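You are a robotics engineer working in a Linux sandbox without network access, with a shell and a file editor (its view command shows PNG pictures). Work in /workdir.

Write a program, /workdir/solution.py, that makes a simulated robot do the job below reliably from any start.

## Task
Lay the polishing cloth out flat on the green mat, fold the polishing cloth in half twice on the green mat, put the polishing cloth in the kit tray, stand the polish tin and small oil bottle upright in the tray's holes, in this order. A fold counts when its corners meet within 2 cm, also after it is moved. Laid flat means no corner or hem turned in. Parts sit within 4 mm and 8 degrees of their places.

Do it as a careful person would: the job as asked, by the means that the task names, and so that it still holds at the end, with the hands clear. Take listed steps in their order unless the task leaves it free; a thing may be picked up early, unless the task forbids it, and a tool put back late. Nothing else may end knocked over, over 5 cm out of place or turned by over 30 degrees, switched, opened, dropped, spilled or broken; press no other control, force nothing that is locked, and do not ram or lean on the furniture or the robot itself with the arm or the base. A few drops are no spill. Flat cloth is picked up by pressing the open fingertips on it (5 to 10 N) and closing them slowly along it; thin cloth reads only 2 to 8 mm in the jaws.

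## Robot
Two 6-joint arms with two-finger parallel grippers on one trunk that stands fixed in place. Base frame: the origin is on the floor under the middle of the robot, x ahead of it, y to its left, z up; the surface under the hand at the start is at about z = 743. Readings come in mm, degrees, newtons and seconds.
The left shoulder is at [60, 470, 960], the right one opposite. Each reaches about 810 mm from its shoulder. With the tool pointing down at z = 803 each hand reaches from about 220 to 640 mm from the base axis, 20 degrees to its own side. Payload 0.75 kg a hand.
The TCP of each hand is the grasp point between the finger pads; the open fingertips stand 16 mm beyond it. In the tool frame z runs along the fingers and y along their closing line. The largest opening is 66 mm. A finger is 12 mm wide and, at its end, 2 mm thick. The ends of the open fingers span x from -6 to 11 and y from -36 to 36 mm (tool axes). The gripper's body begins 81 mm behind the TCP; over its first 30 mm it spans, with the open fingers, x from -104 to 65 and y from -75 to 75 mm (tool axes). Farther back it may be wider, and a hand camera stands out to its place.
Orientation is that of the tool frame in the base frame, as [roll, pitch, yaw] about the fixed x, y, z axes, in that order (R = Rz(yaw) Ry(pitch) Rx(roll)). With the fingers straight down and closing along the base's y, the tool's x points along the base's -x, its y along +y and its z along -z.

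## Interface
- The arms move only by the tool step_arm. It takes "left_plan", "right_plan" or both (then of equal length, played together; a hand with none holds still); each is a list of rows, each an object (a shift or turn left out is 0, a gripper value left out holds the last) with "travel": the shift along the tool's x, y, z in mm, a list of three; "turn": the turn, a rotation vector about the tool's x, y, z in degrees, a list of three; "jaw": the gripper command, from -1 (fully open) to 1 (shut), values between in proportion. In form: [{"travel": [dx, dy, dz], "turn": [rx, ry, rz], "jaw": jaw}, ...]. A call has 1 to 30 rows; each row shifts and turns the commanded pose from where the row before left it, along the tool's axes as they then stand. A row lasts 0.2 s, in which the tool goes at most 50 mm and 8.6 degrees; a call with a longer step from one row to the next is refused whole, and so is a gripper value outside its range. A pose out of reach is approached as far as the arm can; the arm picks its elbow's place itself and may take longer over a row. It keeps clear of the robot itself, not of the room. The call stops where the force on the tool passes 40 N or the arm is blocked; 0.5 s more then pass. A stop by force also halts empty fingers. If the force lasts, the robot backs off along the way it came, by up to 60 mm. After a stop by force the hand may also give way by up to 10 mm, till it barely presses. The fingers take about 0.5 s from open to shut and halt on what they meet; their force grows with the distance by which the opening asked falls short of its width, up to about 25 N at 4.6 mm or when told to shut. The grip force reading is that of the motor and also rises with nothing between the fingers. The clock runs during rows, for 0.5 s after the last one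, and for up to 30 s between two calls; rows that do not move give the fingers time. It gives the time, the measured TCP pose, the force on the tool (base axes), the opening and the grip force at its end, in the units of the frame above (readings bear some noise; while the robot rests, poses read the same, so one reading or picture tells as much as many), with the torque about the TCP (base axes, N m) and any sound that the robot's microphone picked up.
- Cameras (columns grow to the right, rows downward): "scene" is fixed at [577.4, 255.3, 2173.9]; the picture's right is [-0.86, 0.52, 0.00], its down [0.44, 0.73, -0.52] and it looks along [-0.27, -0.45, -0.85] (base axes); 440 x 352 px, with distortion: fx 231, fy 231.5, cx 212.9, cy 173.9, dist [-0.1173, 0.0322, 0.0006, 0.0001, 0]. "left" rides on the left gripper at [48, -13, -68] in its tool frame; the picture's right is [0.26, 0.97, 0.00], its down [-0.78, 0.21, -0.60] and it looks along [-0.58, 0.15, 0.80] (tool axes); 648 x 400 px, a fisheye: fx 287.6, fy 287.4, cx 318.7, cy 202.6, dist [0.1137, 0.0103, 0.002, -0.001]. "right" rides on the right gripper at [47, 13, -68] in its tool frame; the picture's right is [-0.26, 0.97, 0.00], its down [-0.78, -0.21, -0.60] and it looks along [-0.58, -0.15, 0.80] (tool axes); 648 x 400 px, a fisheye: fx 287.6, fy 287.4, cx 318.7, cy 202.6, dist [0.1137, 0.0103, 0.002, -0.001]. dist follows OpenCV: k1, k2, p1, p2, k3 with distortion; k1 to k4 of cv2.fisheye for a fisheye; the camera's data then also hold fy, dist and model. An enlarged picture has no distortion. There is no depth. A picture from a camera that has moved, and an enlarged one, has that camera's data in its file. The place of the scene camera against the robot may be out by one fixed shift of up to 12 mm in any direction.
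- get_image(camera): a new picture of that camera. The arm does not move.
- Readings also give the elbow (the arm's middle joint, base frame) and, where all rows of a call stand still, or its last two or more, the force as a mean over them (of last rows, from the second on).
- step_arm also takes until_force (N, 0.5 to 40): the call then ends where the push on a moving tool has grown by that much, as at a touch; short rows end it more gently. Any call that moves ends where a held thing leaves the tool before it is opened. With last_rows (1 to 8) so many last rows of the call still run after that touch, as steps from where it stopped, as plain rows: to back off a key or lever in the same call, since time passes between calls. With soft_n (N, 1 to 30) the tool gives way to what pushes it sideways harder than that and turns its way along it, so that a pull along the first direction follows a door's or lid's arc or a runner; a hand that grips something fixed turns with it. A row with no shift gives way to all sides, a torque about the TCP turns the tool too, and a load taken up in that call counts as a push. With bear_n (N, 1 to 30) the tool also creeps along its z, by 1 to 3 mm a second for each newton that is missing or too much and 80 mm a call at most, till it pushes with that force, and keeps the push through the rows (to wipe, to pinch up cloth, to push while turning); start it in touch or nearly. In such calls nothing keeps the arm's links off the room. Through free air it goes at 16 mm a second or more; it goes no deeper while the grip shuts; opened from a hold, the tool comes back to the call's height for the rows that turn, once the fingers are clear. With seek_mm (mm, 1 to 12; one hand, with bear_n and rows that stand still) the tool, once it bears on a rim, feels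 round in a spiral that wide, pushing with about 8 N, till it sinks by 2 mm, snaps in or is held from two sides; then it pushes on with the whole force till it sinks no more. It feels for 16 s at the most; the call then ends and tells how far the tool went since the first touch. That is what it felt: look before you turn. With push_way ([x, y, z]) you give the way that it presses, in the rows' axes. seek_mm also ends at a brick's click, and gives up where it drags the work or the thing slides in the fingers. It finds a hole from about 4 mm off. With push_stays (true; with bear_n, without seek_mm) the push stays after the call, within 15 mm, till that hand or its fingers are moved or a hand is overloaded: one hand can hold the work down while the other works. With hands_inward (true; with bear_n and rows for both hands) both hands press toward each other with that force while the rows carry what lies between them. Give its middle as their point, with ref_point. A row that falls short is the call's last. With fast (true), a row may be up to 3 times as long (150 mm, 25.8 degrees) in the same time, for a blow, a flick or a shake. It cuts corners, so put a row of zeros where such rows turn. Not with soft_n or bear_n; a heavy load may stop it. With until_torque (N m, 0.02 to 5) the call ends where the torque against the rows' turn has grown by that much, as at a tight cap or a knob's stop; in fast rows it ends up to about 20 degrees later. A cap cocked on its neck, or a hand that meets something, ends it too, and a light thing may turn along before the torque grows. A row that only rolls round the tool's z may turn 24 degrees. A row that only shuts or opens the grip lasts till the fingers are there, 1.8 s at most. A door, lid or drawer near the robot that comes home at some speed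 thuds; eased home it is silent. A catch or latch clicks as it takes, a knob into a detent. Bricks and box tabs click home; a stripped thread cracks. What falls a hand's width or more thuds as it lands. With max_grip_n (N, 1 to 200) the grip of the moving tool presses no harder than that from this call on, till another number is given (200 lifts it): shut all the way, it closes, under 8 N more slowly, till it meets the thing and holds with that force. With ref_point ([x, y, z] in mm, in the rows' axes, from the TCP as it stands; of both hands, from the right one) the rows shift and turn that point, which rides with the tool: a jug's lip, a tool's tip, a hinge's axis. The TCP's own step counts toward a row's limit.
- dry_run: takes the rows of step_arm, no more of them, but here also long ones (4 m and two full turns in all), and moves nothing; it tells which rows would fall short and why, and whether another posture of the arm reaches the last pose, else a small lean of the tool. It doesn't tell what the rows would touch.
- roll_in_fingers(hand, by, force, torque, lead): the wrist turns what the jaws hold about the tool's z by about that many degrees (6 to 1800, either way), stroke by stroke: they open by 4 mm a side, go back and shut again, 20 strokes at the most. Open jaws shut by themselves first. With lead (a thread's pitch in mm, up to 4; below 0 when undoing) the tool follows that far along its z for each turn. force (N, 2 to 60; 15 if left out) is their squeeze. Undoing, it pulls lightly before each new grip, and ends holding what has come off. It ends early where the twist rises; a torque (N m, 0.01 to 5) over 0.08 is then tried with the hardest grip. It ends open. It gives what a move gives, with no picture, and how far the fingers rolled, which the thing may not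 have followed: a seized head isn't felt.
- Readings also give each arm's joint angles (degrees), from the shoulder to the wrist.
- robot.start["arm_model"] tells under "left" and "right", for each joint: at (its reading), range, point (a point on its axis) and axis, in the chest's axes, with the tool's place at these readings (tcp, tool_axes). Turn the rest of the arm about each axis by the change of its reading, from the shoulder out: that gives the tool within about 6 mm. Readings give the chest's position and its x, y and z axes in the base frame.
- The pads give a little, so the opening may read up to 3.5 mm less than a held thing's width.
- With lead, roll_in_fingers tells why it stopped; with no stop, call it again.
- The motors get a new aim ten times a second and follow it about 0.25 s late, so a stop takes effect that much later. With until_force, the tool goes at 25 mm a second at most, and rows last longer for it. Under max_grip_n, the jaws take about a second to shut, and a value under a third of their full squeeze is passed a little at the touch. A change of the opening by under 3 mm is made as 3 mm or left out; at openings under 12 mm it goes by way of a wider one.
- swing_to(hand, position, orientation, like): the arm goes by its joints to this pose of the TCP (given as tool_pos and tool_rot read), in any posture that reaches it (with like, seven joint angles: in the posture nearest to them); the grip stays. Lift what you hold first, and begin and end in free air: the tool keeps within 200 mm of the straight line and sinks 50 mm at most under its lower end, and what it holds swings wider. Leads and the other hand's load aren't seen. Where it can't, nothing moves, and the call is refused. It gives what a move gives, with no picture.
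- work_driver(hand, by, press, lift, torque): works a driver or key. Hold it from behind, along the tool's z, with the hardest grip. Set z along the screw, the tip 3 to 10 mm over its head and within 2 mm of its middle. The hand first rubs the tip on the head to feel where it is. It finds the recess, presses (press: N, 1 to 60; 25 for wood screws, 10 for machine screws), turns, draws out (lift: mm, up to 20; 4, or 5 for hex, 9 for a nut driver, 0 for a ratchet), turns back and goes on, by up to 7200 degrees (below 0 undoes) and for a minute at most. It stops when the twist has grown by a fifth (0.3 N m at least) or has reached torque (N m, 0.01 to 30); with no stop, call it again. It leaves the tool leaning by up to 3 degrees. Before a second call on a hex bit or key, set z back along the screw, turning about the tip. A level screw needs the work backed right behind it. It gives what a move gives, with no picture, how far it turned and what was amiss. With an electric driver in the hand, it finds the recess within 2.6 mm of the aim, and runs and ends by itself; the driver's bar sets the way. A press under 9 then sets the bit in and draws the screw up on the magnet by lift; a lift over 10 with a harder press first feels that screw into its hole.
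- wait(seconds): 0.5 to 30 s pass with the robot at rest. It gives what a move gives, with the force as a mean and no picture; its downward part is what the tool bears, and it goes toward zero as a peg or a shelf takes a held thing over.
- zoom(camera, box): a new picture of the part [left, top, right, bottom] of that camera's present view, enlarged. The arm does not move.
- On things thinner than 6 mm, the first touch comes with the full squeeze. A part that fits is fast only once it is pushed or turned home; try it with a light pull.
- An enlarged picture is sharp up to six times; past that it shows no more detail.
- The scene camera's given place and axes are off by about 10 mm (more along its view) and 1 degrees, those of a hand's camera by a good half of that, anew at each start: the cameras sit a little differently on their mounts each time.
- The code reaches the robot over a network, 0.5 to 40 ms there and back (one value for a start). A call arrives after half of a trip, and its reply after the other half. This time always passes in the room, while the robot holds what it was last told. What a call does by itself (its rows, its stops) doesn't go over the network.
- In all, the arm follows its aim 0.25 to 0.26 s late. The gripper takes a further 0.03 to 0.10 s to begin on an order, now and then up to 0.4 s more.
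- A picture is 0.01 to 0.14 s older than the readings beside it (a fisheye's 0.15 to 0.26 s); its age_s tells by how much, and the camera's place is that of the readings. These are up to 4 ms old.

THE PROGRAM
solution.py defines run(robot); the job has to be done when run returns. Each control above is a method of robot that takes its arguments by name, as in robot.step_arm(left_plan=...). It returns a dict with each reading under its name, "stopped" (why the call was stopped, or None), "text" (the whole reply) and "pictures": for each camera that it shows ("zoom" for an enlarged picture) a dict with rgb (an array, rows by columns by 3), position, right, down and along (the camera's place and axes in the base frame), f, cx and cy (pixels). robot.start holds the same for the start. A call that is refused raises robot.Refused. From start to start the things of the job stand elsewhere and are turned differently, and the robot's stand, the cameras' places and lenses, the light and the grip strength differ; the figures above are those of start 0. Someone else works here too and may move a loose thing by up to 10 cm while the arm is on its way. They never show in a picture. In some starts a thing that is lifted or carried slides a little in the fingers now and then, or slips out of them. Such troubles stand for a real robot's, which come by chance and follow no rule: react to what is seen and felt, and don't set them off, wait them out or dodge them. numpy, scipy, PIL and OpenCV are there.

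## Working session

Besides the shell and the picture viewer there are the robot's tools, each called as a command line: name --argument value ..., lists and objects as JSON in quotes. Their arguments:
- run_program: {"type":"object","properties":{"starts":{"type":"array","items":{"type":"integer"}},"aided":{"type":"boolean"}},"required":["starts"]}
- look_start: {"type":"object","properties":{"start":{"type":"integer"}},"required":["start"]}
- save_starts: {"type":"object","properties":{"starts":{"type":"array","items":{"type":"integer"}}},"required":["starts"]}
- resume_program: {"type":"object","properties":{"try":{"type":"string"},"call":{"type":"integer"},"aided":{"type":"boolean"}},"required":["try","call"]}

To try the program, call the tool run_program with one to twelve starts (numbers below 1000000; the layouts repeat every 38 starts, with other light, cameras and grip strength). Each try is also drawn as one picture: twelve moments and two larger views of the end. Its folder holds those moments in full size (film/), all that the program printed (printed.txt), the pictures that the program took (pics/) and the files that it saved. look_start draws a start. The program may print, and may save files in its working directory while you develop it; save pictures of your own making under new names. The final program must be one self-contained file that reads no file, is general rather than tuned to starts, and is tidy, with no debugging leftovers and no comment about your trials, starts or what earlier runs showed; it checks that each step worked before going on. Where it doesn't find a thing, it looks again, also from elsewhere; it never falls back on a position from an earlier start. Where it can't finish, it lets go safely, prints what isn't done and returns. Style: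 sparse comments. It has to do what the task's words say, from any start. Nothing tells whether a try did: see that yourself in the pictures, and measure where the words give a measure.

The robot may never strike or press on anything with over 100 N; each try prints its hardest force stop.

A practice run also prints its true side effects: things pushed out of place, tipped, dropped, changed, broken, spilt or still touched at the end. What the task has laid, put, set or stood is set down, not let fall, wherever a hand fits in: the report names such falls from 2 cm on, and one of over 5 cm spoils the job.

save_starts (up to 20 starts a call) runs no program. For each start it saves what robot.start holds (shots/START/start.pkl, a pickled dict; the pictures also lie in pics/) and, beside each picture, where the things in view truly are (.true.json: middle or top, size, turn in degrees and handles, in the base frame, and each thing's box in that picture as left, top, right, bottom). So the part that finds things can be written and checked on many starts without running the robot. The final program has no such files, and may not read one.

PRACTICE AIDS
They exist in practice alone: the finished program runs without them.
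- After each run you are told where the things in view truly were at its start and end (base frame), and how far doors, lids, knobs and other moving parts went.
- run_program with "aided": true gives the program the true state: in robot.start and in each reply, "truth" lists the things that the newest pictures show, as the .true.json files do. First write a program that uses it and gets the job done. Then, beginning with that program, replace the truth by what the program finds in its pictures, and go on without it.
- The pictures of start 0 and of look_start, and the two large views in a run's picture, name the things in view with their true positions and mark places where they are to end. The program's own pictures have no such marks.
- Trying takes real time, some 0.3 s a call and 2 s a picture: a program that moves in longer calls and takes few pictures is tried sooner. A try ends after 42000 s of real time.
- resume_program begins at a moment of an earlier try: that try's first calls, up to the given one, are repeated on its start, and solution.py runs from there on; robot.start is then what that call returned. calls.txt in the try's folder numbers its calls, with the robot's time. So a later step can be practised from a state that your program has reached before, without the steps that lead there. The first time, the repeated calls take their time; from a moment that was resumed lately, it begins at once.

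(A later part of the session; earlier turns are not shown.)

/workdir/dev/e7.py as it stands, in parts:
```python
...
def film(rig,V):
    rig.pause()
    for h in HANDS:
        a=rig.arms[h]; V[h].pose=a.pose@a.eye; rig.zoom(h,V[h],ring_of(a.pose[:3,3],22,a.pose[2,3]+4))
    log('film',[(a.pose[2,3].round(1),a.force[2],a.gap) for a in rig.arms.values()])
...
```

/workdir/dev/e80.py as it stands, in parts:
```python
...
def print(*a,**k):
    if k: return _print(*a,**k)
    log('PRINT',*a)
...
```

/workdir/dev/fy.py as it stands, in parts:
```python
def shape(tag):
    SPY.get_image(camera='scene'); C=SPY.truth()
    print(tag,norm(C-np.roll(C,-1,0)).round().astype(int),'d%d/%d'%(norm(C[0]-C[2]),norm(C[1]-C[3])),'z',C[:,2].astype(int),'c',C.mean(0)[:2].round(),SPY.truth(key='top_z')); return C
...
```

```bash
cd /workdir; cp -r src src_195; python3 - <<'E'
import cv2
im=cv2.imread('/workdir/runs/195_start178/film.png'); print(im.shape); h=im.shape[0]; cv2.imwrite('/workdir/pics/a.png',im[int(h*.55):])
E
cat src/f_cloth.py
```

```text
(1000, 1280, 3)
# ---------------------------------------------------------------- handling the cloth

# a pinch: how far its middle lies inside the edge, the jaws' gap, and the force on the mat
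Bite = collections.namedtuple("Bite", "depth gap press")
HEM = Bite(2.5, 20.0, 7.0)
TOP_LAYER = Bite(20.0, 30.0, 4.0)
FIRST_CREASE = Bite(13.0, 30.0, 3.5)
SECOND_CREASE = Bite(16.0, 30.0, 14.0)
ALL_LAYERS = Bite(3.0, 32.0, 4.0)
# a fold: the bearing from the lower half to the upper, the hands' tilts and pinch, how far the cloth hangs below
# them, the place and bearing with which it ends, the sides where corners meet, and the length that its bend takes up
Fold = collections.namedtuple("Fold", "lengthwise tilts bite hang centre turn sides bend leeway")


def bar_poses(rows, grips):
    """Poses of hands that hold the ends of a line; rows: x, y, z, bearing, length, pitch."""
    rows = np.reshape(rows, (-1, 6))
    turns = rot_z(rows[:, 3]) @ turn_about(0, rows[:, 5])
    return {hand: frame(rows[:, :3] + SIDE[hand] * rows[:, 4:5] / 2 * turns[:, :, 0], turns @ grips[hand])
            for hand in HANDS}


class ClothWork:
    """Looks at the cloth, spreads it, folds it and packs it."""

    TRIES = 16
    # how far the hands lean when they draw the cloth along, with the fingertips leading
    PITCH = -35
    # how far the hand rolls to get one finger under the folded cloth
    ROLL = 30
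    # how far from a corner its hem is pinched
    EAR = 28.0
    # the skew left in the open cloth, since the bottom layer falls back a little in the second fold
    BIAS = 4.0
    # the way of a crease that is laid down with all layers trailing taut: distance to go and height, in hangs
    DESCENT = [(1.57, 1.22), (1.55, 1.02), (1.15, 0.89), (0.87, 0.79), (0.48, 0.55), (0.23, 0.34), (0.07, 0.14), (0, 0)]

    def __init__(self, rig):
        self.rig = rig
        self.arms = rig.arms
        self.extent = box_of((0, 0), MAT_HALF - 40)
        self.side = 1 if rig.front[1] > 0 else -1
        self.place = self.best_place()
        strip = np.clip(rig.front + [-5, -42 * self.side], [100, 175] - MAT_HALF, MAT_HALF - [100, 175])
        self.folds = (Fold(0, (6, -6), FIRST_CREASE, 150, strip, 0, (1, -1), 4, 4),
                      Fold(90 * self.side, 24 * self.side + np.array([18, -18]), SECOND_CREASE, 135,
                           rig.front + [10, -35 * self.side], 20 * self.side, (self.side,), 14, 0))
        self.bite = HEM
        self.packed = False

    def survey(self):
        """The cloth as both hands see it."""
        rig = self.rig
        for spare in (2, 1, 0):
            poses = {hand: arm.home for hand, arm in self.arms.items()}
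            for hand in ("right", "left", "right"):
                pose = rig.lookout(hand, self.extent, partner=poses[OTHER[hand]])
                poses[hand] = poses[hand] if pose is None else pose
            rig.swing(poses, dict.fromkeys(HANDS, FULL_GAP))
            views = {hand: rig.look(hand) for hand in HANDS}
            centre = self.extent.mean(0)
            sheets = {hand: ClothMap(view, centre) for hand, view in views.items()}
            if min(sheet.area for sheet in sheets.values()) < 3000:
                self.extent = box_of(centre / 2, MAT_HALF + 60)
                continue
            aimed, self.extent = self.extent, hull_of(Patch(list(sheets.values())).ring, 15)
            missed = max(rig.hidden(hand, poses[hand][None], self.extent, self.arms[OTHER[hand]].goal) for hand in HANDS)
            if missed == 0 or norm(hull_of(aimed, 0) - self.extent).mean() < 25 or not spare:
                return Patch([ClothMap(rig.zoom(hand, views[hand], hull_of(sheet.points(), 25)), centre)
                              for hand, sheet in sheets.items()])
        raise Failure("the polishing cloth was not found")

    def pinch_options(self, hand, point, inward, turn=0.0, tilt=None, roll=1.5):
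        """The poses for a pinch at a point with the jaws closing along inward, and their costs.

        The wrist is to have room for a turn afterwards. With a tilt asked for, the jaws keep square to the edge.
        The roll raises the inner finger."""
        arm, yaw = self.arms[hand], bearing(inward) - 90
        skew, leeway = (30, 45) if tilt is None else (0, 15)
        flips, skews, tilts = (a.ravel() for a in np.meshgrid([1, -1], np.arange(-skew, skew + 1, 10), np.arange(-42, 43, 6)))
        yaws = yaw + 90 * (1 - flips) + skews
        points = point + 4 * np.sign(tilts)[:, None] * heading(yaws)
        poses = frame(np.c_[points, 1 + 6 * np.abs(np.sin(np.radians(tilts)))],
                      rot_vec(at(roll * heading(yaw), 0)) @ rot_z(yaws) @ rot_y(180 - tilts))
        twists = wrap(yaws - arm.outward(point)) + np.c_[[0, turn + arm.outward(point) + SIDE[hand] * 55]]
        spare = arm.high[1] - arm.solve(poses)[:, 1]
        costs = ((flips * tilts - (tilt or 0)) / leeway) ** 2 + (skews / 35) ** 2 + ((twists / 160) ** 8).sum(0)
        costs += (np.maximum(12 - spare, 0) / 16) ** 2
        ok = self.rig.clear_above(hand, poses) & (spare > 1.5)
        return poses[ok], costs[ok]

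    def best_option(self, aims):
        """The cost and the poses of the best pinch by one hand or both; no poses if there is none."""
        poses, costs = zip(*(self.pinch_options(hand, *aim) for hand, aim in aims.items()))
        total = sum(np.ix_(*costs))
        picks = np.unravel_index(np.argsort(total, None)[:3000], total.shape)
        ok = np.ones(len(picks[0]), bool)
        if len(aims) == 2:
            ok = self.rig.apart({hand: self.arms[hand].solve(T)[i] for hand, T, i in zip(aims, poses, picks)}) > 10
        if not ok.any():
            return np.inf, None
        best = tuple(i[np.argmax(ok)] for i in picks)
        return total[best], {hand: T[i] for hand, T, i in zip(aims, poses, best)}

    def pinch(self, poses, edges, ways, bite):
        """Presses the open fingertips on hems and closes them, so that each hand holds some cloth.

        Each hand has a point of its edge and the way inward, or a corner and also the way along the hem.
        A hand that fails tries again with a deeper bite."""
        rig, empty, gap = self.rig, dict(poses), bite.gap

        def above(height):
            return {hand: shifted(T, height * UP) for hand, T in empty.items()}

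        rig.withdraw([hand for hand in HANDS if hand not in poses])
        rig.swing(above(65), dict.fromkeys(poses, gap))
        for deeper, roll in ((0, 0), (1, 3), (3, -3), (5, 1)):
            gap += deeper
            for hand, pose in empty.items():
                edge, inward = self.find_edge(hand, edges[hand], ways[hand]), ways[hand][0]
                options = frame(pose[:3, 3] + at(edge - edges[hand] + deeper / 2 * inward, 0),
                                rot_vec(at(-roll * perp(inward), 0)) @ pose[:3, :3] @ rot_y([0, 4, -4, 8, -8]))
                margins = self.arms[hand].margin(shifted(options, at(4 * inward, 0)))
                if margins.max() < -1:
                    raise Failure("a hem was out of reach")
                empty[hand], edges[hand] = options[np.argmax(np.minimum(margins, 2))], edge
            rig.move(above(16), 70, dict.fromkeys(empty, gap), rest=1, close=True)
            rig.trim(empty)
            self.scoop(empty, ways, bite._replace(gap=gap))
            empty = {hand: T for hand, T in empty.items() if self.arms[hand].gap < 0.9}
            if not empty:
                break
            rig.move({hand: shifted(self.arms[hand].target, -12 * UP) for hand in empty}, 50, close=True)
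            rig.jaws(empty, [14, gap])
            rig.move({hand: [above(12)[hand], above(55)[hand]] for hand in empty}, 80, close=True)
        if empty or not self.holding(poses):
            raise Failure("the fingers did not take the cloth")

    def scoop(self, poses, ways, bite):
        """Closes the jaws on the mat and lifts the hands a little; across an edge the inner finger all but stands still."""
        rig, share, gap, press = self.rig, np.arange(1, 13) / 12, bite.gap, bite.press
        strides = {hand: gap * T[:3, 1] * [0.4, 0.4, 0.5] * np.round(T[:2, 1] @ ways[hand][0]) for hand, T in poses.items()}
        rig.move(poses, 30, close=True)
        rig.bear(poses, press)
        if np.any(list(strides.values())):
            rig.follow({hand: self.arms[hand].solve(np.array([shifted(T, k * strides[hand]) for k in share]))
                        for hand, T in poses.items()}, dict.fromkeys(poses, gap * (1 - share[1::2].repeat(2))), press)
        rig.jaws(poses, [0] * 4, [press, press, press, 0])
        rig.move({hand: shifted(T, strides[hand] + 20 * UP) for hand, T in poses.items()}, 60, close=True)

    def rub(self, ways, gaps):
        """Presses the fingertips on the cloth and takes them through these poses and gaps."""
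        rig = self.rig

        def above(height, row=0):
            return {hand: shifted(way[row], height * UP) for hand, way in ways.items()}

        rig.swing(above(50), dict.fromkeys(ways, gaps[0]))
        rig.move(above(16), 70, rest=1, close=True)
        rig.trim(ways)
        rig.move(above(0), 30, close=True)
        rig.bear(ways, 5)
        rig.follow({hand: self.arms[hand].solve(way) for hand, way in ways.items()}, dict.fromkeys(ways, gaps), 5)
        rig.move(above(50, -1), 70, close=True)

    def stroke(self, poses, ends, inwards):
        """Pins the cloth with the inner fingertips, smooths it out with the outer ones, and presses these on the ends."""
        ways, gaps, rolls = {}, np.r_[10:65:6, 64, 64, 64, 64], np.r_[8:3.2:10j, 3.2, 0.5, 0.5, 0.5]
        for hand, T in poses.items():
            sense = np.sign(T[:2, 1] @ inwards[hand])
            turns = rot_vec(np.outer(sense * rolls, at(perp(T[:2, 1]), 0))) @ T[:3, :3]
            pin = at(ends[hand] + sense * (gaps[-1] + 7) * T[:2, 1], T[2, 3])
            ways[hand] = frame(pin - sense * 0.55 * gaps[:, None] * turns[:, :, 1], turns)
        self.rub(ways, gaps)

    def stretch(self, patch):
        """Draws the ends of the open cloth's shorter diagonal apart, and toward their places on the mat."""
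        skew = patch.skew + self.BIAS * self.side
        corners = dict(zip(HANDS, sorted(patch.corners[int(skew > 0)::2], key=lambda corner: -corner[1])))
        gain, aims, slides = abs(skew) / 2 + 4.3, {}, {}
        limit = 30 * (self.misfits(patch)[1] > 0.7)
        for hand, corner in corners.items():
            half = (corner - corners[OTHER[hand]]) / 2
            slides[hand] = np.clip(self.place + norm(half) * unit(np.sign(half)) - corner, -limit, limit) + gain * unit(half)
            aims[hand] = corner - 45 * unit(half) + slides[hand] / 2, perp(unit(half))
        _, poses = self.best_option(aims)
        if poses:
            self.rub({hand: np.array([shifted(T, at(share * slides[hand], 0)) for share in np.r_[-0.5:0.5:7j, 0.5]])
                      for hand, T in poses.items()}, np.full(8, 20))

    def smooth(self, corners, ways):
        """Strokes out the kinks that pinches leave beside corners."""
        for ear, slant in ((self.EAR, 0), (7, 0.6)):
            ends = {hand: corners[hand] + ear * ways[hand][1] for hand in corners}
            inwards = {hand: unit([1, slant] @ ways[hand]) for hand in corners}
            _, poses = self.best_option({hand: (ends[hand] + 56 * inwards[hand], inwards[hand]) for hand in corners})
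            if poses:
                self.stroke(poses, ends, inwards)

    def find_edge(self, hand, guess, ways):
        """The hem or corner below a hand, where its own camera shows it; else the guess."""
        sheet = ClothMap(self.rig.look(hand), guess)
        corner = sheet.corner(guess, ways, 20) if len(ways) == 2 else None
        guess = guess if corner is None else corner
        return guess + (sheet.border(guess + 24 * sum(ways[1:]), ways[0], 20) or 0) * ways[0]

    def holding(self, hands=HANDS):
        return all(0.3 < self.arms[hand].gap < 15 for hand in hands)

    def carry(self, ways, speed, ease=True):
        """Takes the hands, with the cloth in them, along their ideal ways."""
        poses = self.rig.steer(ways)
        for _ in range(5):
            stop = self.rig.move(poses, speed, ease=ease)
            # the robot also reports a loss where cloth merely settles in the jaws
            if "left the tool" not in stop or not self.holding(ways):
                break
            done = np.argmin(sum(norm((T - self.arms[hand].pose)[:, :3, 3]) for hand, T in poses.items()))
            poses = {hand: T[done:] for hand, T in poses.items()}
        if stop or not self.holding(ways):
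            raise Failure("the cloth slipped, or an arm was stopped")

    def attempt(self, step, *arguments):
        """Runs a step and leaves the hands free, whatever comes of it; tells whether it worked."""
        try:
            step(*arguments)
            return True
        except Failure as failure:
            print("Trying again:", failure)
            return False
        finally:
            self.let_down()

    def let_down(self):
        """Draws what the hands still hold out on the mat, and frees them."""
        holders = [hand for hand in HANDS if self.holding([hand])]
        shut = [hand for hand in HANDS if hand not in holders and self.arms[hand].gap < 15]
        if shut:
            self.rig.jaws(shut, [HEM.gap])
        if holders:
            points = np.array([self.arms[hand].target[:3, 3] for hand in holders])
            middle = points.mean(0)
            end = self.place + [np.ptp(points[:, 0]) / 2 - 90, 170 * np.mean([SIDE[hand] for hand in holders])]
            shift = at((end - middle[:2]) * min(middle[2] / 250, 1), 15 - middle[2])
            with contextlib.suppress(Failure):
                self.rig.withdraw([hand for hand in HANDS if hand not in holders and middle[2] > 50])
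            with contextlib.suppress(Failure):
                self.carry({hand: shifted(self.arms[hand].target, shift) for hand in holders}, 120)
            self.release(holders, -np.eye(2)[0] * (middle[2] > 50))
        if holders or shut:
            self.extent = box_of((0, 0), MAT_HALF - 40)

    def release(self, hands, onward):
        """Opens the jaws, keeping the lower fingertip at its height, and draws them off the cloth."""
        rig = self.rig
        poses = {hand: self.arms[hand].target for hand in hands}
        gaps = np.array([14, 20, 26, 26, 26])
        rig.follow({hand: self.arms[hand].solve(np.array([shifted(T, at(onward * gap / 5, 1 + gap / 2 * abs(T[2, 1]))) for gap in gaps]))
                    for hand, T in poses.items()}, dict.fromkeys(hands, gaps))
        rig.move(rig.steer({hand: [shifted(self.arms[hand].target, at(26 * onward, z)) for z in (3, 60)] for hand in hands}), 70, close=True)

    def best_place(self):
        """The place on the mat for the open cloth's middle from which the hands best take its far corners."""
        free, wanted = MAT_HALF - CLOTH / 2 - [20, 16], self.rig.front - [15, 22 * self.side]
< truncated lines 267-278 >
... right = (self.arms[hand].target[:3, 3] for hand in HANDS)
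        return np.r_[(left + right) / 2, 90 + wrap(bearing(left - right) - 90), norm(left - right), 0]

    def hem_holds(self, views, shunned, flip):
        """Stretches of hem to take at both ends, the best first: their sense, the hands' holds, and their length.

        With flip, the cloth is to come down on its other face."""
        choices = []
        for spots in views:
            first, last, length, worth = spots.runs()
            ease = {hand: spots.fresh(shunned) * np.interp(norm(spots.points - arm.root), [590, 660, 715], [1, 0.85, 0])
                    for hand, arm in self.arms.items()}
            for sense, ends in ((1, (first, last)), (-1, (last, first)))[int(flip):]:
                turns = wrap(90 - bearing(spots.points[ends[0]] - spots.points[ends[1]]))
                score = worth * ease["left"][ends[0]] * ease["right"][ends[1]] * np.interp(np.abs(turns), [0, 95, 120], [1, 0.85, 0])
                for _ in range(5):
                    k = np.argmax(score)
                    holds = {hand: spots.hold(i[k], sense * SIDE[hand]) for hand, i in zip(HANDS, ends)}
                    choices.append((score[k], sense, holds, length[k]))
                    score = score * (np.abs(first - first[k]) + np.abs(last - last[k]) > 8)
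        return [choice[1:] for choice in sorted(choices, key=lambda choice: -choice[0]) if choice[0] > 0.02]

    def hem_pinch(self, choices, bite):
        """The pinch of the first stretch of hem that is within reach, how the hands sit on it, and its length."""
        for sense, holds, length in choices:
            edges, ways = ({hand: hold[k] for hand, hold in holds.items()} for k in (0, 1))
            yaws = {hand: bearing(sense * perp(ways[hand][0])) for hand in HANDS}
            cost, poses = self.best_option({
                hand: (edges[hand] + [bite.depth, self.EAR][:len(ways[hand])] @ ways[hand], ways[hand][0], wrap(90 - yaw))
                for hand, yaw in yaws.items()})
            if cost < 2.5:
                return (poses, edges, ways, bite), {hand: rot_z(-yaws[hand]) @ T[:3, :3] for hand, T in poses.items()}, length
        return None

    def lay_out(self, pinch, grips, length):
        """Hangs the cloth by a hem, draws that taut, and lays the cloth down toward the robot."""
        self.pinch(*pinch)
        end = self.place - [CLOTH / 2 - 16, 0]
        first, span = self.bar, max(min(length, 270) - 20, self.bar[4] - 10)
        aside = max(abs(end[1] - arm.root[1]) for arm in self.arms.values()) - span / 2
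        reach = np.sqrt(np.interp(span, [120, 250], [720, 755]) ** 2 - aside ** 2)
        start = np.array([min(end[0] + 410, self.arms["left"].root[0] + reach), end[1]])
        top = np.r_[start, CLOTH + 35, 90, span, 0]
        share = np.linspace(0, 1, 9)[1:, None] ** [1.8, 1, 0.7, 1, 1, 1]
        self.carry(bar_poses(first + share * (top - first), grips), 150)
        taut = span
        while span < taut + 10 and span < 400:
            span += 22
            self.carry(bar_poses([*top[:4], span, 0], grips), 60, False)
            taut = norm((self.arms["left"].pose - self.arms["right"].pose)[:3, 3])
        hang = np.hypot(CLOTH, CLOTH - min(taut + 20, CLOTH)) + max(taut - CLOTH, 0) / 2
        way = [(start[0] - 5, min(hang + 5, top[2]), 0), (start[0] - 100, hang - 45, 0), (end[0] + 55, 32, -35), (end[0], 11, -35)]
        self.carry(bar_poses([(x, end[1], z, 90, taut + 2, pitch) for x, z, pitch in way], grips), 110)
        self.release(HANDS, np.array([-1.0, 0.0]))
        self.extent = box_of(self.place, [CLOTH / 2 + 15] * 2)

    def corner_pinch(self, views, shunned):
        """The best pinch by one hand, at a corner if there is one."""
        choices = []
        for spots, (hand, arm) in itertools.product(views, self.arms.items()):
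            score = (0.02 + spots.grade) * (0.3 + ndimage.maximum_filter1d(spots.corner, 11, mode="wrap"))
            score *= spots.fresh(shunned) * np.interp(norm(spots.points - arm.root), [400, 590, 700], [1, 0.9, 0])
            for i in np.argsort(-score)[:12:4]:
                _, poses = self.best_option({hand: (spots.points[i] + HEM.depth * spots.inward[i], spots.inward[i])})
                if poses:
                    choices.append((score[i], hand, poses[hand], spots.points[i], spots.inward[[i]]))
        if not choices:
            raise Failure("the polishing cloth is out of reach")
        return max(choices, key=lambda choice: choice[0])[1:]

    def trail(self, hand, pose, edge, ways, bite):
        """Hangs the cloth from one hand and draws it out along the mat, to bring other hems to light."""
        arm = self.arms[hand]
        self.pinch({hand: pose}, {hand: edge}, {hand: ways}, bite)
        points = [at(edge, 250), at(arm.root + 700 * unit(self.place + [40, 0] - arm.root), 440),
                  at(self.place + [-90, SIDE[hand] * 150], 75)]
        self.carry({hand: [hand_pose(p, arm.outward(p)) for p in points]}, 150)

    def turn_out(self, patch):
        """Pushes up a corner that lies turned in."""
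        k = np.argmax(patch.blunt)
        inward = unit(patch.centre - patch.corners[k])
        end = patch.corners[k] + (1.4 * patch.stray - 33) * inward
        hand = HANDS[int(inward[1] > 0)]
        _, poses = self.best_option({hand: (end + 36 * inward, inward)})
        if poses:
            self.rig.withdraw([OTHER[hand]])
            self.stroke(poses, {hand: end}, {hand: inward})

    def neaten(self, patch):
        """Smooths the corners of the open cloth and pulls it square; returns it as it then lies."""
        if patch.stray > 22:
            self.attempt(self.turn_out, patch)
        for way in (heading(0), heading(180)):
            self.attempt(self.smooth, *patch.hem_ends(way))
        for _ in range(5):
            if max(self.misfits(patch)) > 1:
                self.attempt(self.stretch, patch)
            patch = self.survey()
            if max(self.misfits(patch)) < 1 or patch.unevenness > 1.5:
                break
        return patch

    def misfits(self, patch):
        """Two numbers that are below 1 if the open cloth lies square, and in its place."""
        return abs(patch.skew + self.BIAS * self.side) / 4.5, (np.abs(patch.corners - self.place).max() - CLOTH / 2) / 24

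    def spread(self):
        """Works the cloth till it lies flat on the mat."""
        shunned, areas = [], []
        for attempt in range(self.TRIES):
            patch = self.survey()
            is_open = patch.area > 0.93 * CLOTH ** 2 and patch.unevenness < 4.5
            if is_open and patch.blunt.max() < max(patch.stray, 12) and not patch.turned_under:
                patch = self.neaten(patch)
            flat = patch.unevenness < min(1 + 0.06 * attempt, 1.3)
            if flat and (np.abs(patch.ring) < MAT_HALF + 3).all():
                return patch
            views = [Spots(*patch.sheets), Spots(*patch.sheets[::-1])]
            choices = self.hem_holds(views, shunned, False)
            if patch.turned_under:
                corners, ways = patch.hem_ends(heading(0))
                choices.insert(0, (-1, {hand: (corners[hand], ways[hand]) for hand in HANDS}, CLOTH - 2 * self.EAR))
            elif is_open and not flat:
                choices = self.hem_holds(views, shunned, True) + choices
            areas.append(patch.area / CLOTH ** 2)
            stuck = len(areas) > 2 and max(areas[-2:]) < min(areas[-3] + 0.04, 0.75)
            plan = None if stuck else self.hem_pinch(choices, self.bite)
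            if plan is None:
                plan = self.corner_pinch(views, shunned)
                self.attempt(self.trail, *plan, HEM)
                areas, shunned = [], [*shunned, plan[2]]
            elif self.attempt(self.lay_out, *plan):
                shunned = []
            else:
                areas, shunned = [], [*shunned, *plan[0][1].values()]
            self.bite = HEM
        raise Failure("the polishing cloth could not be laid flat")

    def take_crease(self, patch, fold):
        """Pinches the cloth at both ends of the crease to be; returns how the hands sit on it."""
        side = np.argmax(patch.inward @ heading(fold.lengthwise))
        lengthwise = perp(unit(patch.inward[side - 1] - patch.inward[side - 3]))
        edges, ways = ({hand: values[side - 2 + SIDE[hand]] for hand in HANDS}
                       for values in (patch.middles, patch.inward[:, None]))
        _, poses = self.best_option({hand: (edges[hand] + fold.bite.depth * ways[hand][0], lengthwise, fold.turn - fold.lengthwise, tilt, 0)
                                     for hand, tilt in zip(HANDS, fold.tilts)})
        if not poses:
            raise Failure("the middle of the cloth is out of reach")
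        self.pinch(poses, edges, ways, fold.bite)
        if fold.bite is SECOND_CREASE:
            self.deepen()
        return {hand: rot_z(-self.bar[3]) @ T[:3, :3] for hand, T in poses.items()}

    def deepen(self):
        """Draws the pinched crease up into a fin and takes that lower down, lightly, so that it keeps its inner layer."""
        if self.arms[HANDS[int(self.side > 0)]].gap < 2.6:
            raise Failure("the pinch at the hems left the lower layer behind")
        poses = {hand: arm.target for hand, arm in self.arms.items()}
        for rise, gaps in ((6, [14, 24, 24]), (-15, [4.5] * 3)):
            self.rig.move({hand: shifted(T, rise * UP) for hand, T in poses.items()}, 55, close=True)
            self.rig.jaws(HANDS, gaps)
        self.rig.move(poses, 60, close=True)

    def lay_fold(self, grips, fold):
        """Lifts the crease till the halves hang side by side, and lays them down; returns the cloth as it then lies."""
        first = self.bar
        rows = [(*fold.centre + (CLOTH / 4 + 3 + (short - 1) * fold.hang) * heading(fold.turn), 11 + rise * (fold.hang - 11),
                 90 + fold.turn, first[4] + 1, self.PITCH) for short, rise in self.DESCENT]
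        for row in ((*first[:2], fold.hang + 35, *first[3:]), rows[0]):
            self.carry(bar_poses(row, grips), 90)
            self.rig.pause(1.0)
        self.carry(bar_poses(rows[1:], grips), 60)
        self.release(HANDS, -1.5 * heading(fold.turn))
        self.extent = box_of(fold.centre, np.abs(rot_z(fold.turn)[:2, :2]) @ [CLOTH / 4, first[4] / 2] + 30)
        self.bite = TOP_LAYER
        return self.survey()

    def fold_twice(self, patch, limit):
        """Folds the open cloth in half twice; returns it as it then lies."""
        for fold in self.folds:
            patch = self.lay_fold(self.take_crease(patch, fold), fold)
            if patch.disorder(heading(fold.turn), fold.sides, fold.bend) > limit + fold.leeway:
                raise Failure("the corners of a fold did not meet")
        return patch

    def take_packet(self, hand, patch):
        """Pinches the folded cloth at its last crease; returns the way into it and how the hand sits on it."""
        side = np.argmax(patch.inward[:, 0])
        edge, inward = patch.middles[side], patch.inward[side]
        _, poses = self.best_option({hand: (edge + ALL_LAYERS.depth * inward, inward, 90, 0, self.ROLL)})
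        if not poses:
            raise Failure("the folded cloth is out of reach")
        pose = shifted(poses[hand], ALL_LAYERS.gap / 2 * abs(poses[hand][2, 1]) * UP)
        self.pinch({hand: pose}, {hand: edge}, {hand: inward[None]}, ALL_LAYERS)
        return inward, rot_z(-bearing(-inward)) @ self.arms[hand].target[:3, :3]

    def pack(self, patch, tray):
        """Draws the folded cloth by the middle of its last crease over the tray's rim into the well."""
        rig, well = self.rig, apply(tray, WELL)[:2]
        hand = rig.nearer(well)
        inward, grip = self.take_packet(hand, patch)
        across = tray[:2, 1] * np.sign(tray[:2, 1] @ (well - patch.centre))
        bends = np.array([patch.centre, patch.centre - 70 * inward, well - 0.85 * norm(well - patch.centre) * across, well - 120 * across, well])
        track = BPoly(bends[:, None], [0, 1])
        share = np.linspace(0, 1, 12)[1:]
        ahead = unit(track(share, 1))
        points = track(share) + (CLOTH / 4 - 23) * ahead
        runs, marks = (points - points[-1]) @ across, [-450, -255, -175, -60, 0]
        heights = np.interp(runs, marks, [30, 57, 105, 100, TRAY_FLOOR + 16])
        # with the fingertips leading, the layers stay equally taut
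        pitches = np.interp(runs, marks, [-15, *[self.PITCH] * 3, -15])
        self.packed = True
        with rig.touching("tray"):
            try:
                self.carry({hand: frame(np.c_[points, heights], rot_z(bearing(ahead)) @ rot_y(pitches) @ grip)}, 120)
            finally:
                self.release([hand], 0.4 * across)

    def in_tray(self, tray):
        """The cloth as it lies in the tray, or None."""
        well = apply(tray, WELL)
        hand = self.rig.nearer(well)
        self.rig.withdraw([OTHER[hand]])
        view = self.rig.inspect(hand, box_of(well, WELL_HALF))
        if view is None:
            raise Failure("the tray could not be looked into")
        sheet = ClothMap(view, well)
        return Patch([sheet]) if (outside_well(tray, sheet.points()) < 0).sum() > 3000 else None

    def check_packed(self, tray, limit):
        """Makes sure that the cloth lies within the well and that its corners still meet."""
        patch, well, fold = self.in_tray(tray), apply(tray, WELL), self.folds[-1]
        if patch is None or outside_well(tray, patch.ring).max() > 5:
            raise Failure("the cloth did not come to lie in the tray")
        way = unit(fold.centre - well[:2])
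        box = box_of(patch.open_corner(way, self.side)[0], [30, 30])
        views = [self.rig.inspect(self.rig.nearer(well), box, 28, turn) for turn in (-45, 45)]
        if None in views or Patch([*patch.sheets, *(ClothMap(view, well) for view in views)]).disorder(way, fold.sides) > limit + 1:
            raise Failure("the folds came apart on the way into the tray")

    def unpack(self, tray):
        """If the cloth lies in the tray, takes it out again by its top layer."""
        for share in (0.55, 0.3, 0.0, 0.7):
            patch = self.in_tray(tray) if self.packed else None
            if patch is None:
                self.packed = False
                return
            corner = np.argmax(patch.hemmed + np.roll(patch.hemmed, 1))
            point = patch.centre + share * (patch.corners[corner] - patch.centre)
            inside = np.clip((apply(np.linalg.inv(tray), at(point, 0)) - WELL)[:2], 50 - WELL_HALF, WELL_HALF - 50)
            point = apply(tray, WELL + at(inside, TRAY_FLOOR + 5))
            hand = self.rig.nearer(point)
            yaw = self.arms[hand].outward(point)
            with self.rig.touching("tray"):
                self.attempt(self.trail, hand, hand_pose(point, yaw), point[:2], heading([yaw + 90]), TOP_LAYER)
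            self.bite = HEM
```

View /workdir/pics/a.png

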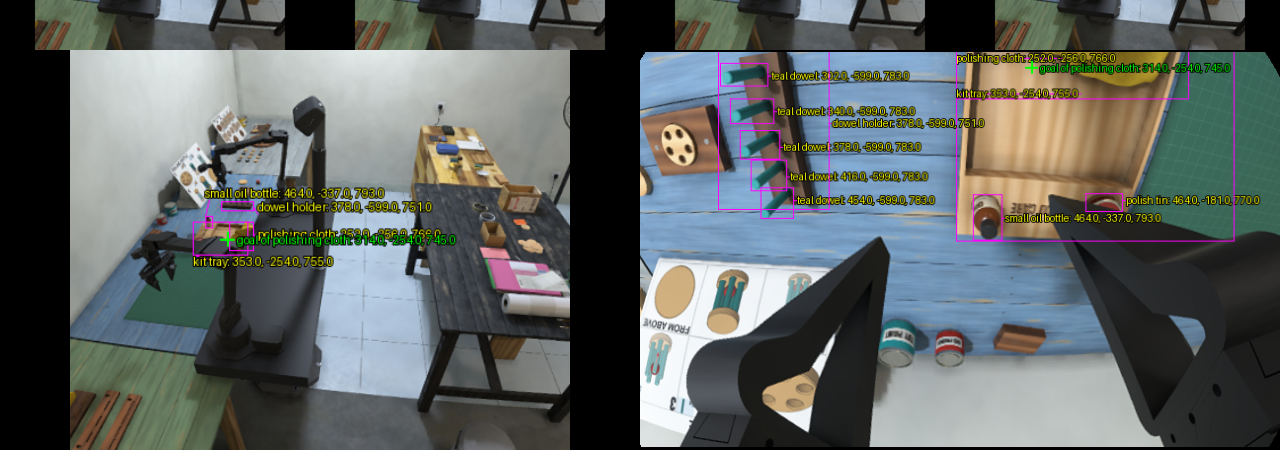

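```bash
cd /workdir; cat src/e_clothsight.py; cd dev; cat t194.py; python3 t194.py 190 191 192 | tail -40
```

```text
# ---------------------------------------------------------------- seeing the cloth

def hem_share(over_red, over_blue, cloth):
    """From 0 to 1, how far colours lie toward the hem's from any blend of the cloth's and the mat's."""
    if not cloth.any():
        return np.zeros_like(over_red)
    colours = unit(np.exp(-np.stack([over_red, np.zeros_like(over_red), over_blue], -1)))
    normal = unit(np.cross(np.median(colours[cloth], 0), np.exp(-np.insert(MAT_CHROMA, 1, 0))))
    return np.clip((colours @ normal.astype(np.float32) - 0.035) / 0.06, 0, 1)


class ClothMap:
    """A view laid onto the mat's plane at 1 mm a pixel, with the cloth and its hem marked."""

    HALF = 360
    LEVEL = 2.0

    def __init__(self, view, centre=(0, 0)):
        self.view = view
        self.origin = np.round(centre[:2]) - self.HALF
        places = np.moveaxis(np.mgrid[:2 * self.HALF, :2 * self.HALF], 0, -1) + self.origin
        pixels = view.project(np.dstack([places, np.full(places.shape[:2], self.LEVEL)])).astype(np.float32)
        layers = np.dstack([view.over_red, view.over_blue, view.light]).astype(np.float32)
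        over_red, over_blue, self.light = cv2.split(cv2.remap(layers, pixels, None, cv2.INTER_LINEAR))
        warm = (over_blue - over_red > 0.72) & (over_red < 0.1) & (self.light > 2.9)
        yellow = warm & (over_blue > 0.85) & (over_red > -0.35)
        wood = grow(shrink((over_blue + 0.8 * over_red < 0.43) & (over_red < -0.05), 3), 3)
        labels, count = ndimage.label(warm & ~wood & grow(yellow, 9))
        votes = np.bincount(labels[yellow], minlength=count + 1)
        self.cloth = (votes > max(150, 0.02 * votes.max()))[labels]
        self.bare = ~self.cloth & (self.light > 2.9) & ((over_red > 0.3) | (self.light > 4.3))
        self.area = self.cloth.sum()
        self.hem = hem_share(over_red, over_blue, self.cloth) * grow(self.cloth, 1)

    def sample(self, layer, points):
        index = np.moveaxis(np.asarray(points) - self.origin, -1, 0)
        return ndimage.map_coordinates(np.asarray(layer, np.float32), index, order=1)

    def points(self):
        return np.argwhere(self.cloth) + self.origin

    def outline(self):
        """The outline at 1 mm steps, anticlockwise, with its inward normals."""
        contours, _ = cv2.findContours(self.cloth.astype(np.uint8), cv2.RETR_EXTERNAL, cv2.CHAIN_APPROX_NONE)
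        ring = max(contours, key=cv2.contourArea)[:, 0, ::-1].astype(np.float32)
        ring = ring if cv2.contourArea(ring, True) > 0 else ring[::-1]
        ring = ndimage.gaussian_filter1d(ring, 1.2, axis=0, mode="wrap")
        run = np.r_[0, np.cumsum(norm(np.diff(ring, axis=0)))]
        ring = np.stack([np.interp(np.arange(run[-1]), run, c) for c in ring.T], 1) + self.origin
        return ring, perp(unit(np.roll(ring, -4, 0) - np.roll(ring, 4, 0)))

    def edges(self):
        """The points of the outline that have bare ground beside them, with their inward normals."""
        if self.area < 500:
            return np.zeros((2, 0, 2))
        ring, normals = self.outline()
        free = self.sample(self.bare, ring - 5 * normals) > 0.5
        return ring[free], normals[free]

    def border(self, point, inward, reach):
        """How far inward of a point the edge runs that faces this way near it; or None."""
        ring, normals = self.edges()
        depths = (ring - point) @ inward
        near = (np.abs((ring - point) @ perp(inward)) < 14) & (np.abs(depths) < reach) & (normals @ inward > 0.75)
        return np.median(depths[near]) if near.sum() > 8 else None

    def corner(self, guess, ways, reach):
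        """The corner near a guess whose hems run along these two ways; or None."""
        for span in (reach + 20, 24):
            offsets = [self.border(guess + span * other, way, reach) for way, other in (ways, ways[::-1])]
            if None in offsets:
                return None
            guess = guess + np.dot(offsets, ways)
        return guess

    def tips(self, guess, ways):
        """Where layers end near a guess, in a corner that points out along two ways.

        Gives the top layer's corner, then the outermost points of all layers along either way."""
        labels, _ = ndimage.label(shrink(self.cloth & (self.hem < 0.5), 1))
        top = grow(labels == 1 + np.argmax(np.bincount(labels.ravel(), minlength=2)[1:]), 1)
        tips = []
        for mask, mix, hem in ((top, (1, 1), 5.5), (self.cloth, (3, 1), -1.5), (self.cloth, (1, 3), -1.5)):
            points, way = np.argwhere(mask) + self.origin, unit(mix @ ways)
            points = points[norm(points - guess) < 55]
            if not len(points):
                raise Failure("the cloth's corners were not seen")
            tips.append(points[points @ way > (points @ way).max() - 1.2].mean(0) + hem * way)
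        return np.array(tips)


class Spots:
    """Places along a map's outline, graded by how likely a pinch there takes one hem alone."""

    PITCH = 4

    def __init__(self, sheet, other):
        self.sheet = sheet
        self.openness = min(sheet.area, other.area) / CLOTH ** 2
        ring, inward = sheet.outline()
        depths = np.arange(1, 5)[:, None, None]

        def nearby(values, size=13):
            return ndimage.uniform_filter1d(values.astype(float), size, mode="wrap")

        def angle(near, far):
            ahead, behind = (np.roll(ring, far * s, 0) - np.roll(ring, near * s, 0) for s in (-1, 1))
            return (bearing(behind) - bearing(ahead)) % 360

        hem = sheet.sample(sheet.hem, ring + depths * inward).max(0)
        bare = sheet.sample(sheet.bare, ring - (2 * depths + 4) * inward).mean(0)
        creases = np.clip(np.hypot(*np.gradient(blur(sheet.light, 1.0))) / 0.06 - 0.5, 0, 1)
        flaws = sheet.sample(np.where(sheet.cloth, np.maximum(sheet.hem, creases), 1),
                             ring + np.arange(8, 24, 2)[:, None, None] * inward).mean(0)
        raised = cKDTree(other.outline()[0]).query(ring)[0]
        grade = nearby(hem) * nearby(bare) * np.exp(-3 * nearby(flaws) - ((angle(0, 12) - 178) / 50) ** 2)
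        grade *= (0.25 + 0.75 * np.exp(-(nearby(raised) / 5) ** 2)) * (1 - nearby(other.sample(other.bare, ring + 5 * inward)))
        corner = nearby(hem, 41) * np.exp(-((angle(4, 18) - 88) / 30) ** 2)
        notch = np.clip((angle(2, 14) - 200) / 70, 0, 0.85)
        self.points, self.inward, self.hem, self.grade, self.corner, self.notch = (
            a[::self.PITCH] for a in (ring, inward, nearby(hem, 5), grade, corner, notch))

    def fresh(self, shunned):
        """Weights that are low near these points."""
        return np.prod([1 - 0.6 * (norm(self.points - point) < 15) for point in shunned], 0)

    def hold(self, index, sense):
        """A spot and the way inward; or the corner just behind it, and also the way along the hem."""
        point, inward = self.points[index], self.inward[index]
        ways = np.array([inward, -sense * perp(inward)])
        behind = self.corner.take(index - sense * np.arange(13), mode="wrap")
        beside = self.grade.take(index - sense * (np.argmax(behind) - 7), mode="wrap")
        cornered = behind.max() > 0.4 and beside > 0.5 * self.grade[index]
        corner = self.sheet.corner(point - np.argmax(behind) * self.PITCH * ways[1], ways, 10) if cornered else None
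        return (point, ways[:1]) if corner is None else (corner, ways)

    def runs(self):
        """Pairs of spots that may share a hem: their indices, their distance along it, and their worth."""
        count = len(self.points)
        first = np.arange(count)[:, None]
        steps = np.arange(min(count // 2, 350 // self.PITCH))
        last = (first + steps) % count
        hem = np.cumsum(self.hem[last], 1) / (steps + 1)
        breaks = np.roll(np.maximum.accumulate(np.maximum(self.corner, self.notch)[last] * (steps > 2), 1), 2, 1)
        length = np.broadcast_to(steps * self.PITCH, last.shape)
        worth = np.interp(length, [90, 200, 245, 270, 310, 350], [0, 0.6, 0.8, 1, 1, 0.25])
        worth *= np.abs(hem) ** 1.5 * (1 - breaks) * np.sqrt(np.abs(self.grade[first] * self.grade[last]))
        worth *= np.minimum(norm(self.points[last] - self.points[first]) / (length + 1), 1) ** (14 * max(self.openness - 0.27, 0))
        return np.broadcast_to(first, last.shape).ravel(), last.ravel(), length.ravel(), worth.ravel()


class Patch:
    """The cloth as a four-sided patch, from maps that share their origin."""

    def __init__(self, sheets):
        whole = copy.copy(sheets[0])
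        whole.cloth = np.any([sheet.cloth for sheet in sheets], 0)
        whole.cloth &= ~np.any([shrink(sheet.bare, 1) for sheet in sheets], 0)
        whole.hem = np.max([sheet.hem for sheet in sheets], 0)
        ring, inward = whole.outline()
        box = cv2.boxPoints(cv2.minAreaRect(ring.astype(np.float32)))
        self.corners = box[np.argsort(bearing(box - box.mean(0)))].astype(float)
        for _ in range(2):
            nearest = np.argmin(self.depths(ring), 1)
            if np.bincount(nearest, minlength=4).min() > 20:
                lines = np.array([cv2.fitLine(ring[nearest == side].astype(np.float32), cv2.DIST_L1, 0, 0.01, 0.01)[:, 0]
                                  for side in range(4)], float)
                lines = np.c_[perp(lines[:, :2]), -(perp(lines[:, :2]) * lines[:, 2:]).sum(1)]
                meets = np.cross(np.roll(lines, 1, 0), lines)
                if np.abs(meets[:, 2]).min() > 0.7:
                    self.corners = meets[:, :2] / meets[:, 2:]
        self.sheets = sheets
        self.ring = ring
        self.centre = self.corners.mean(0)
        self.middles = (np.roll(self.corners, -1, 0) + self.corners) / 2
        self.middles += np.diag(self.depths(ring[cKDTree(ring).query(self.middles)[1]]))[:, None] * self.inward
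        self.sides = norm(np.roll(self.corners, -1, 0) - self.corners)
        self.skew = np.subtract(*norm(self.corners[:2] - self.corners[2:]))
        self.area = whole.cloth.sum()
        tips = np.array([self.depths(ring[near])[:, [k, k - 1]] for k, near in enumerate(cKDTree(ring).query(self.corners, 56)[1])])
        self.blunt = (tips.sum(2).min(1) - tips.min(1).sum(1)) / np.sqrt(2)
        self.ragged = np.abs(self.depths(ring).min(1)).max()
        hem = whole.sample(whole.hem, ring + np.arange(0, 6)[:, None, None] * inward).max(0) > 0.4
        self.hemmed = np.bincount(nearest, hem, 4) / (np.bincount(nearest, minlength=4) + 1e-9)
        marks = np.any([shrink(sheet.cloth, 4) & (sheet.hem > 0.7) for sheet in sheets], 0)
        strays = np.sort(self.depths(np.argwhere(whole.cloth & marks) + whole.origin).min(1))
        self.stray = strays[-15] if len(strays) > 15 else 0.0

    @property
    def inward(self):
        return perp(unit(np.roll(self.corners, -1, 0) - self.corners))

    def hem_ends(self, way):
        """For each hand, its corner of the side that faces this way, and the ways inward and along the side."""
        side = np.argmin(self.inward @ way)
        corners = dict(zip(HANDS, sorted(self.corners[[side, side - 3]], key=lambda corner: -corner[1])))
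        return corners, {hand: np.array([self.inward[side], unit(corners[OTHER[hand]] - corners[hand])]) for hand in HANDS}

    def depths(self, points):
        """How far inside each of the sides the points lie."""
        return ((points[:, None] - self.corners) * self.inward).sum(-1)

    @property
    def unevenness(self):
        """Below 1 if the cloth lies open with no corner or hem turned in."""
        return max((CLOTH - self.sides.min()) / 14, self.blunt.max() / 6.5, self.ragged / 14,
                   (1 - self.hemmed.min()) / 0.4, self.stray / 13)

    @property
    def turned_under(self):
        """Whether the cloth lies open but for a hem that has gone under it from end to end."""
        return self.area > 0.8 * CLOTH ** 2 and self.hemmed.min() < 0.3 and max(self.ragged, self.stray) < 20

    def open_corner(self, way, side):
        """The corner on one side of a fold that opens this way, and the ways out: from the crease, and aside."""
        onward = self.inward[np.argmax(self.inward @ way)]
        ways = np.array([onward, -side * perp(onward)])
        return self.corners[np.argmax(self.corners @ ways.sum(0))], ways

    def mismatch(self, way, side, bend):
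        """How far apart the layers' corners lie at an open corner, as the last two maps show it.

        Where the length in the crease's bend is known, that and the top layer give the hidden bottom layer's."""
        corner, ways = self.open_corner(way, side)
        tips = np.array([sheet.tips(corner, ways) for sheet in self.sheets[-2:]])
        eyes = np.array([sheet.view.pose[:3, 3] for sheet in self.sheets[-2:]])[:, None]
        slopes = (eyes[..., :2] - tips) / eyes[..., 2:]
        heights = np.clip(((tips[0] - tips[1]) * (slopes[1] - slopes[0])).sum(1) / norm(slopes[1] - slopes[0]) ** 2, 0, 40)[:, None]
        tips = np.c_[(tips + heights * slopes).mean(0), heights + ClothMap.LEVEL]
        if bend:
            lengths = self.depths(np.array([corner, tips[0, :2]]))[:, np.argmax(self.inward @ way)]
            tips = np.vstack([tips, at(corner + [CLOTH - bend - lengths.sum(), -3] @ ways, ClothMap.LEVEL)])
        return norm(tips[:, None] - tips).max()

    def disorder(self, way, sides, bend=None):
        """How far apart a fold's corners lie, by what shows of them and by the shape of the whole."""
        excess = self.sides - np.where(self.sides > 0.75 * CLOTH, CLOTH + 1, CLOTH / 2 + 3)
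        return max(1.6 * np.ptp([0, *excess]), 1.6 * self.blunt.max(), *(self.mismatch(way, side, bend) for side in sides))
import sys,glob,re
for f in sorted(f for r in sys.argv[1:] for f in glob.glob('../runs/%s*/log.txt'%r)):
    last=None
    for l in open(f):
        m=re.match(r'\[(\d+) t(\d+) r(\d+)\] (\w+) ?(.*)',l)
        if not m: continue
        k,t=m[4],m[5]
        if k=='REC': last=t if not t.startswith('strip') else None
        if k=='disorder' and last:
            M=int(last.split()[-1][1:])
            if M<27 or float(t.split()[0])<23: print(f.split('/')[2].replace('_start',':'),m[1],last[0],last[6:].replace('  ',' '),'seen',*t.split()[:2])
            last=None
191:151 248 p  -7  3  5 -1 |  4 -4 -1  1 |  1  1  3  8 M13  seen 17 V17
191:151 279 t  -6  2  4  0 |  3 -2  1 -1 |  3  3  4 10 M10  seen 11 V11
191:154 349 p  -9  6  7 -5 |  4  0 -6  3 |  1  2 11 12 M22  seen 23 V23
191:158 301 p  -11  6  8 -3 |  5 -2 -1 -3 |  1  8 11 19 M22  seen 19 V19
191:158 332 t  -8  5  6 -2 |  5 -2  0 -4 |  3 11 14 21 M21  seen 20 V13
192:160 202 p  -6  2  3  1 |  3 -2  0 -1 |  1  6 14 15 M16  seen 16 V16
192:160 233 t  -3  2  2 -1 |  4 -2  0 -3 |  3  7 16 17 M16  seen 12 V9
192:161 227 p  -4  1  6 -3 |  5 -1  1 -5 |  1  1  7 20 M22  seen 14 V14
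192:161 258 t  -3  0  4 -1 |  6  0  1 -7 |  3  3 10 21 M22  seen 11 V11
192:162 199 p  -10  3  4  3 |  3 -1 -3  1 |  1  2  8 15 M19  seen 16 V16
192:162 238 t  -6  2  4  2 |  1  1 -2  1 |  3  5 10 17 M16  seen 11 V4
192:163 276 p  -7  2  5  1 |  0 -2  0  2 |  1  7 10 20 M21  seen 18 V18
192:163 815 p  -10 -3 10  4 |  9 -11  2 -1 |  1  8  6 21 M26  seen 21 V21
192:164 208 p  -5 -1  5  1 |  2 -1 -1  0 |  2  1  9 11 M13  seen 11 V11
192:164 243 t  -4  0  3  1 |  4  0 -1 -2 |  4  3 11 12 M11  seen 13 V12
192:165 185 p  -7  2  3  3 |  2 -1 -2  1 |  1  2  4 11 M14  seen 12 V12
192:165 220 t  -6  2  3  1 | -1  0 -1  2 |  3  4  6 13 M13  seen 9 V5
192:166 282 p  -8  1  7  1 |  5 -4 -3  2 |  2  8 11 14 M19  seen 15 V15
192:166 317 t  -8  0  6  2 |  2 -2  0  0 |  3 10 14 16 M17  seen 7 V6
192:167 386 p  -9  4  4  1 | -10  2 -2  9 |  8  2  4 17 M23  seen 19 V19
192:167 545 p  -9  2  6  1 |  4  1 -10  5 |  1  1  4  7 M20  seen 13 V12
192:167 576 t  -7  1  4  2 |  4  0 -8  6 |  3  3  5  9 M16  seen 13 V4
192:168 557 p  -5 -3 12 -4 | -10  9  2 -2 |  1  1  1  4 M21  seen 118 V45
```

```bash
cd /workdir/dev; grep -l "dress" *.py | tr '\n' ' '; grep -h -A14 "def dress" $(grep -l "def dress" *.py | tail -1) | cut -c1-260; grep -l "pat(\|def pat\|def press\|def iron\|def flatten" *.py | tr '\n' ' '; cat t180.py; python3 t180.py 192_161:227 192_163:276 191_158:301 192_160:202 192_162:199 192_166:282
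```

```text
e62.py def dress(W,P,aside=0,hang=150,top=185,first=0):
    f=W.folds[1]; h='right'; arm=W.arms[h]
    inward,grip=W.take_packet(h,P,aside); rec(W,W.L,'lift',f.turn)
    c=f.centre+aside*W.side*heading(f.turn+90)
    pts=np.array([at(arm.target[:2,3]+60*inward,top),*[at(c+(CLOTH/4+3+(s-1)*hang)*heading(f.turn),14+r*(hang-14)) for s,r in W.DESCENT[first:]]])
    T=frame(pts,rot_z(f.turn+180)@rot_y(np.interp(pts[:,2],[30,57],[-15,-35]))@grip)
    W.carry({h:T[:2]},90); W.rig.pause(0.8); rec(W,W.L,'hang',f.turn); W.rig.look('left',False)
    W.carry({h:T[2:]},70); W.release([h],-1.0*heading(f.turn))
    P=W.survey(); rec(W,W.L,'dress',f.turn); print('   seen %.0f'%P.disorder(heading(f.turn),f.sides,f.bend),P.sides.round(),'turn %.0f'%(wrap(4*(bearing(P.inward[0])-f.turn))/4),(P.centre-f.centre).round()); return P
PLAN=[dict(aside=0),dict(aside=25)]
@guarded
def run(robot):
    global SNAP
    SNAP=False
    rig=resume(robot); W=ClothWork(rig); W.L=SPY.extra['L']; P=SPY.extra['P']; f=W.folds[1]; W.extent=box_of(f.centre,[130,130])
e32.py t137.py t42.py t93.py from off import *
ims=[];lab=[]
for a in sys.argv[1:]:
    run,n=a.split(':'); run=run.replace('_','_start'); n=int(n)
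    vs=[load(glob.glob('../runs/%s/v/%04d_*.pkl'%(run,k))[0]) for k in (n-1,n)]
    P=Patch([ClothMap(v,(0,0)) for v in vs]); c=P.corners[np.argmax(P.blunt)]
    for v in vs:
        g=np.mgrid[50:-50:-.4,50:-50:-.4]; Q=np.c_[g[0].ravel()+c[0],g[1].ravel()+c[1],np.full(g[0].size,2.)]
        u=v.project(Q).reshape(*g[0].shape,2).astype(np.float32); im=cv2.remap(v.rgb[...,::-1],u[...,0],u[...,1],cv2.INTER_CUBIC)
        T=truth(v)
        if T is not None:
            t=T[np.argmin(norm(T[:,:2]-c))]; cv2.circle(im,(int((50-t[1]+c[1])/.4),int((50-t[0]+c[0])/.4)),3,(0,0,255),1)
        ims.append(im); lab.append('%s:%d b%.0f s%.0f z%.0f'%(run[-3:],n,P.blunt.max(),P.stray,t[2] if T is not None else 0))
show(ims,6,250,250,lab)Traceback (most recent call last):
  File "/workdir/dev/t180.py", line 5, in <module>
    vs=[load(glob.glob('../runs/%s/v/%04d_*.pkl'%(run,k))[0]) for k in (n-1,n)]
             ~~~~~~~~~~~~~~~~~~~~~~~~~~~~~~~~~~~~~~~~~~~~^^^
IndexError: list index out of range
```

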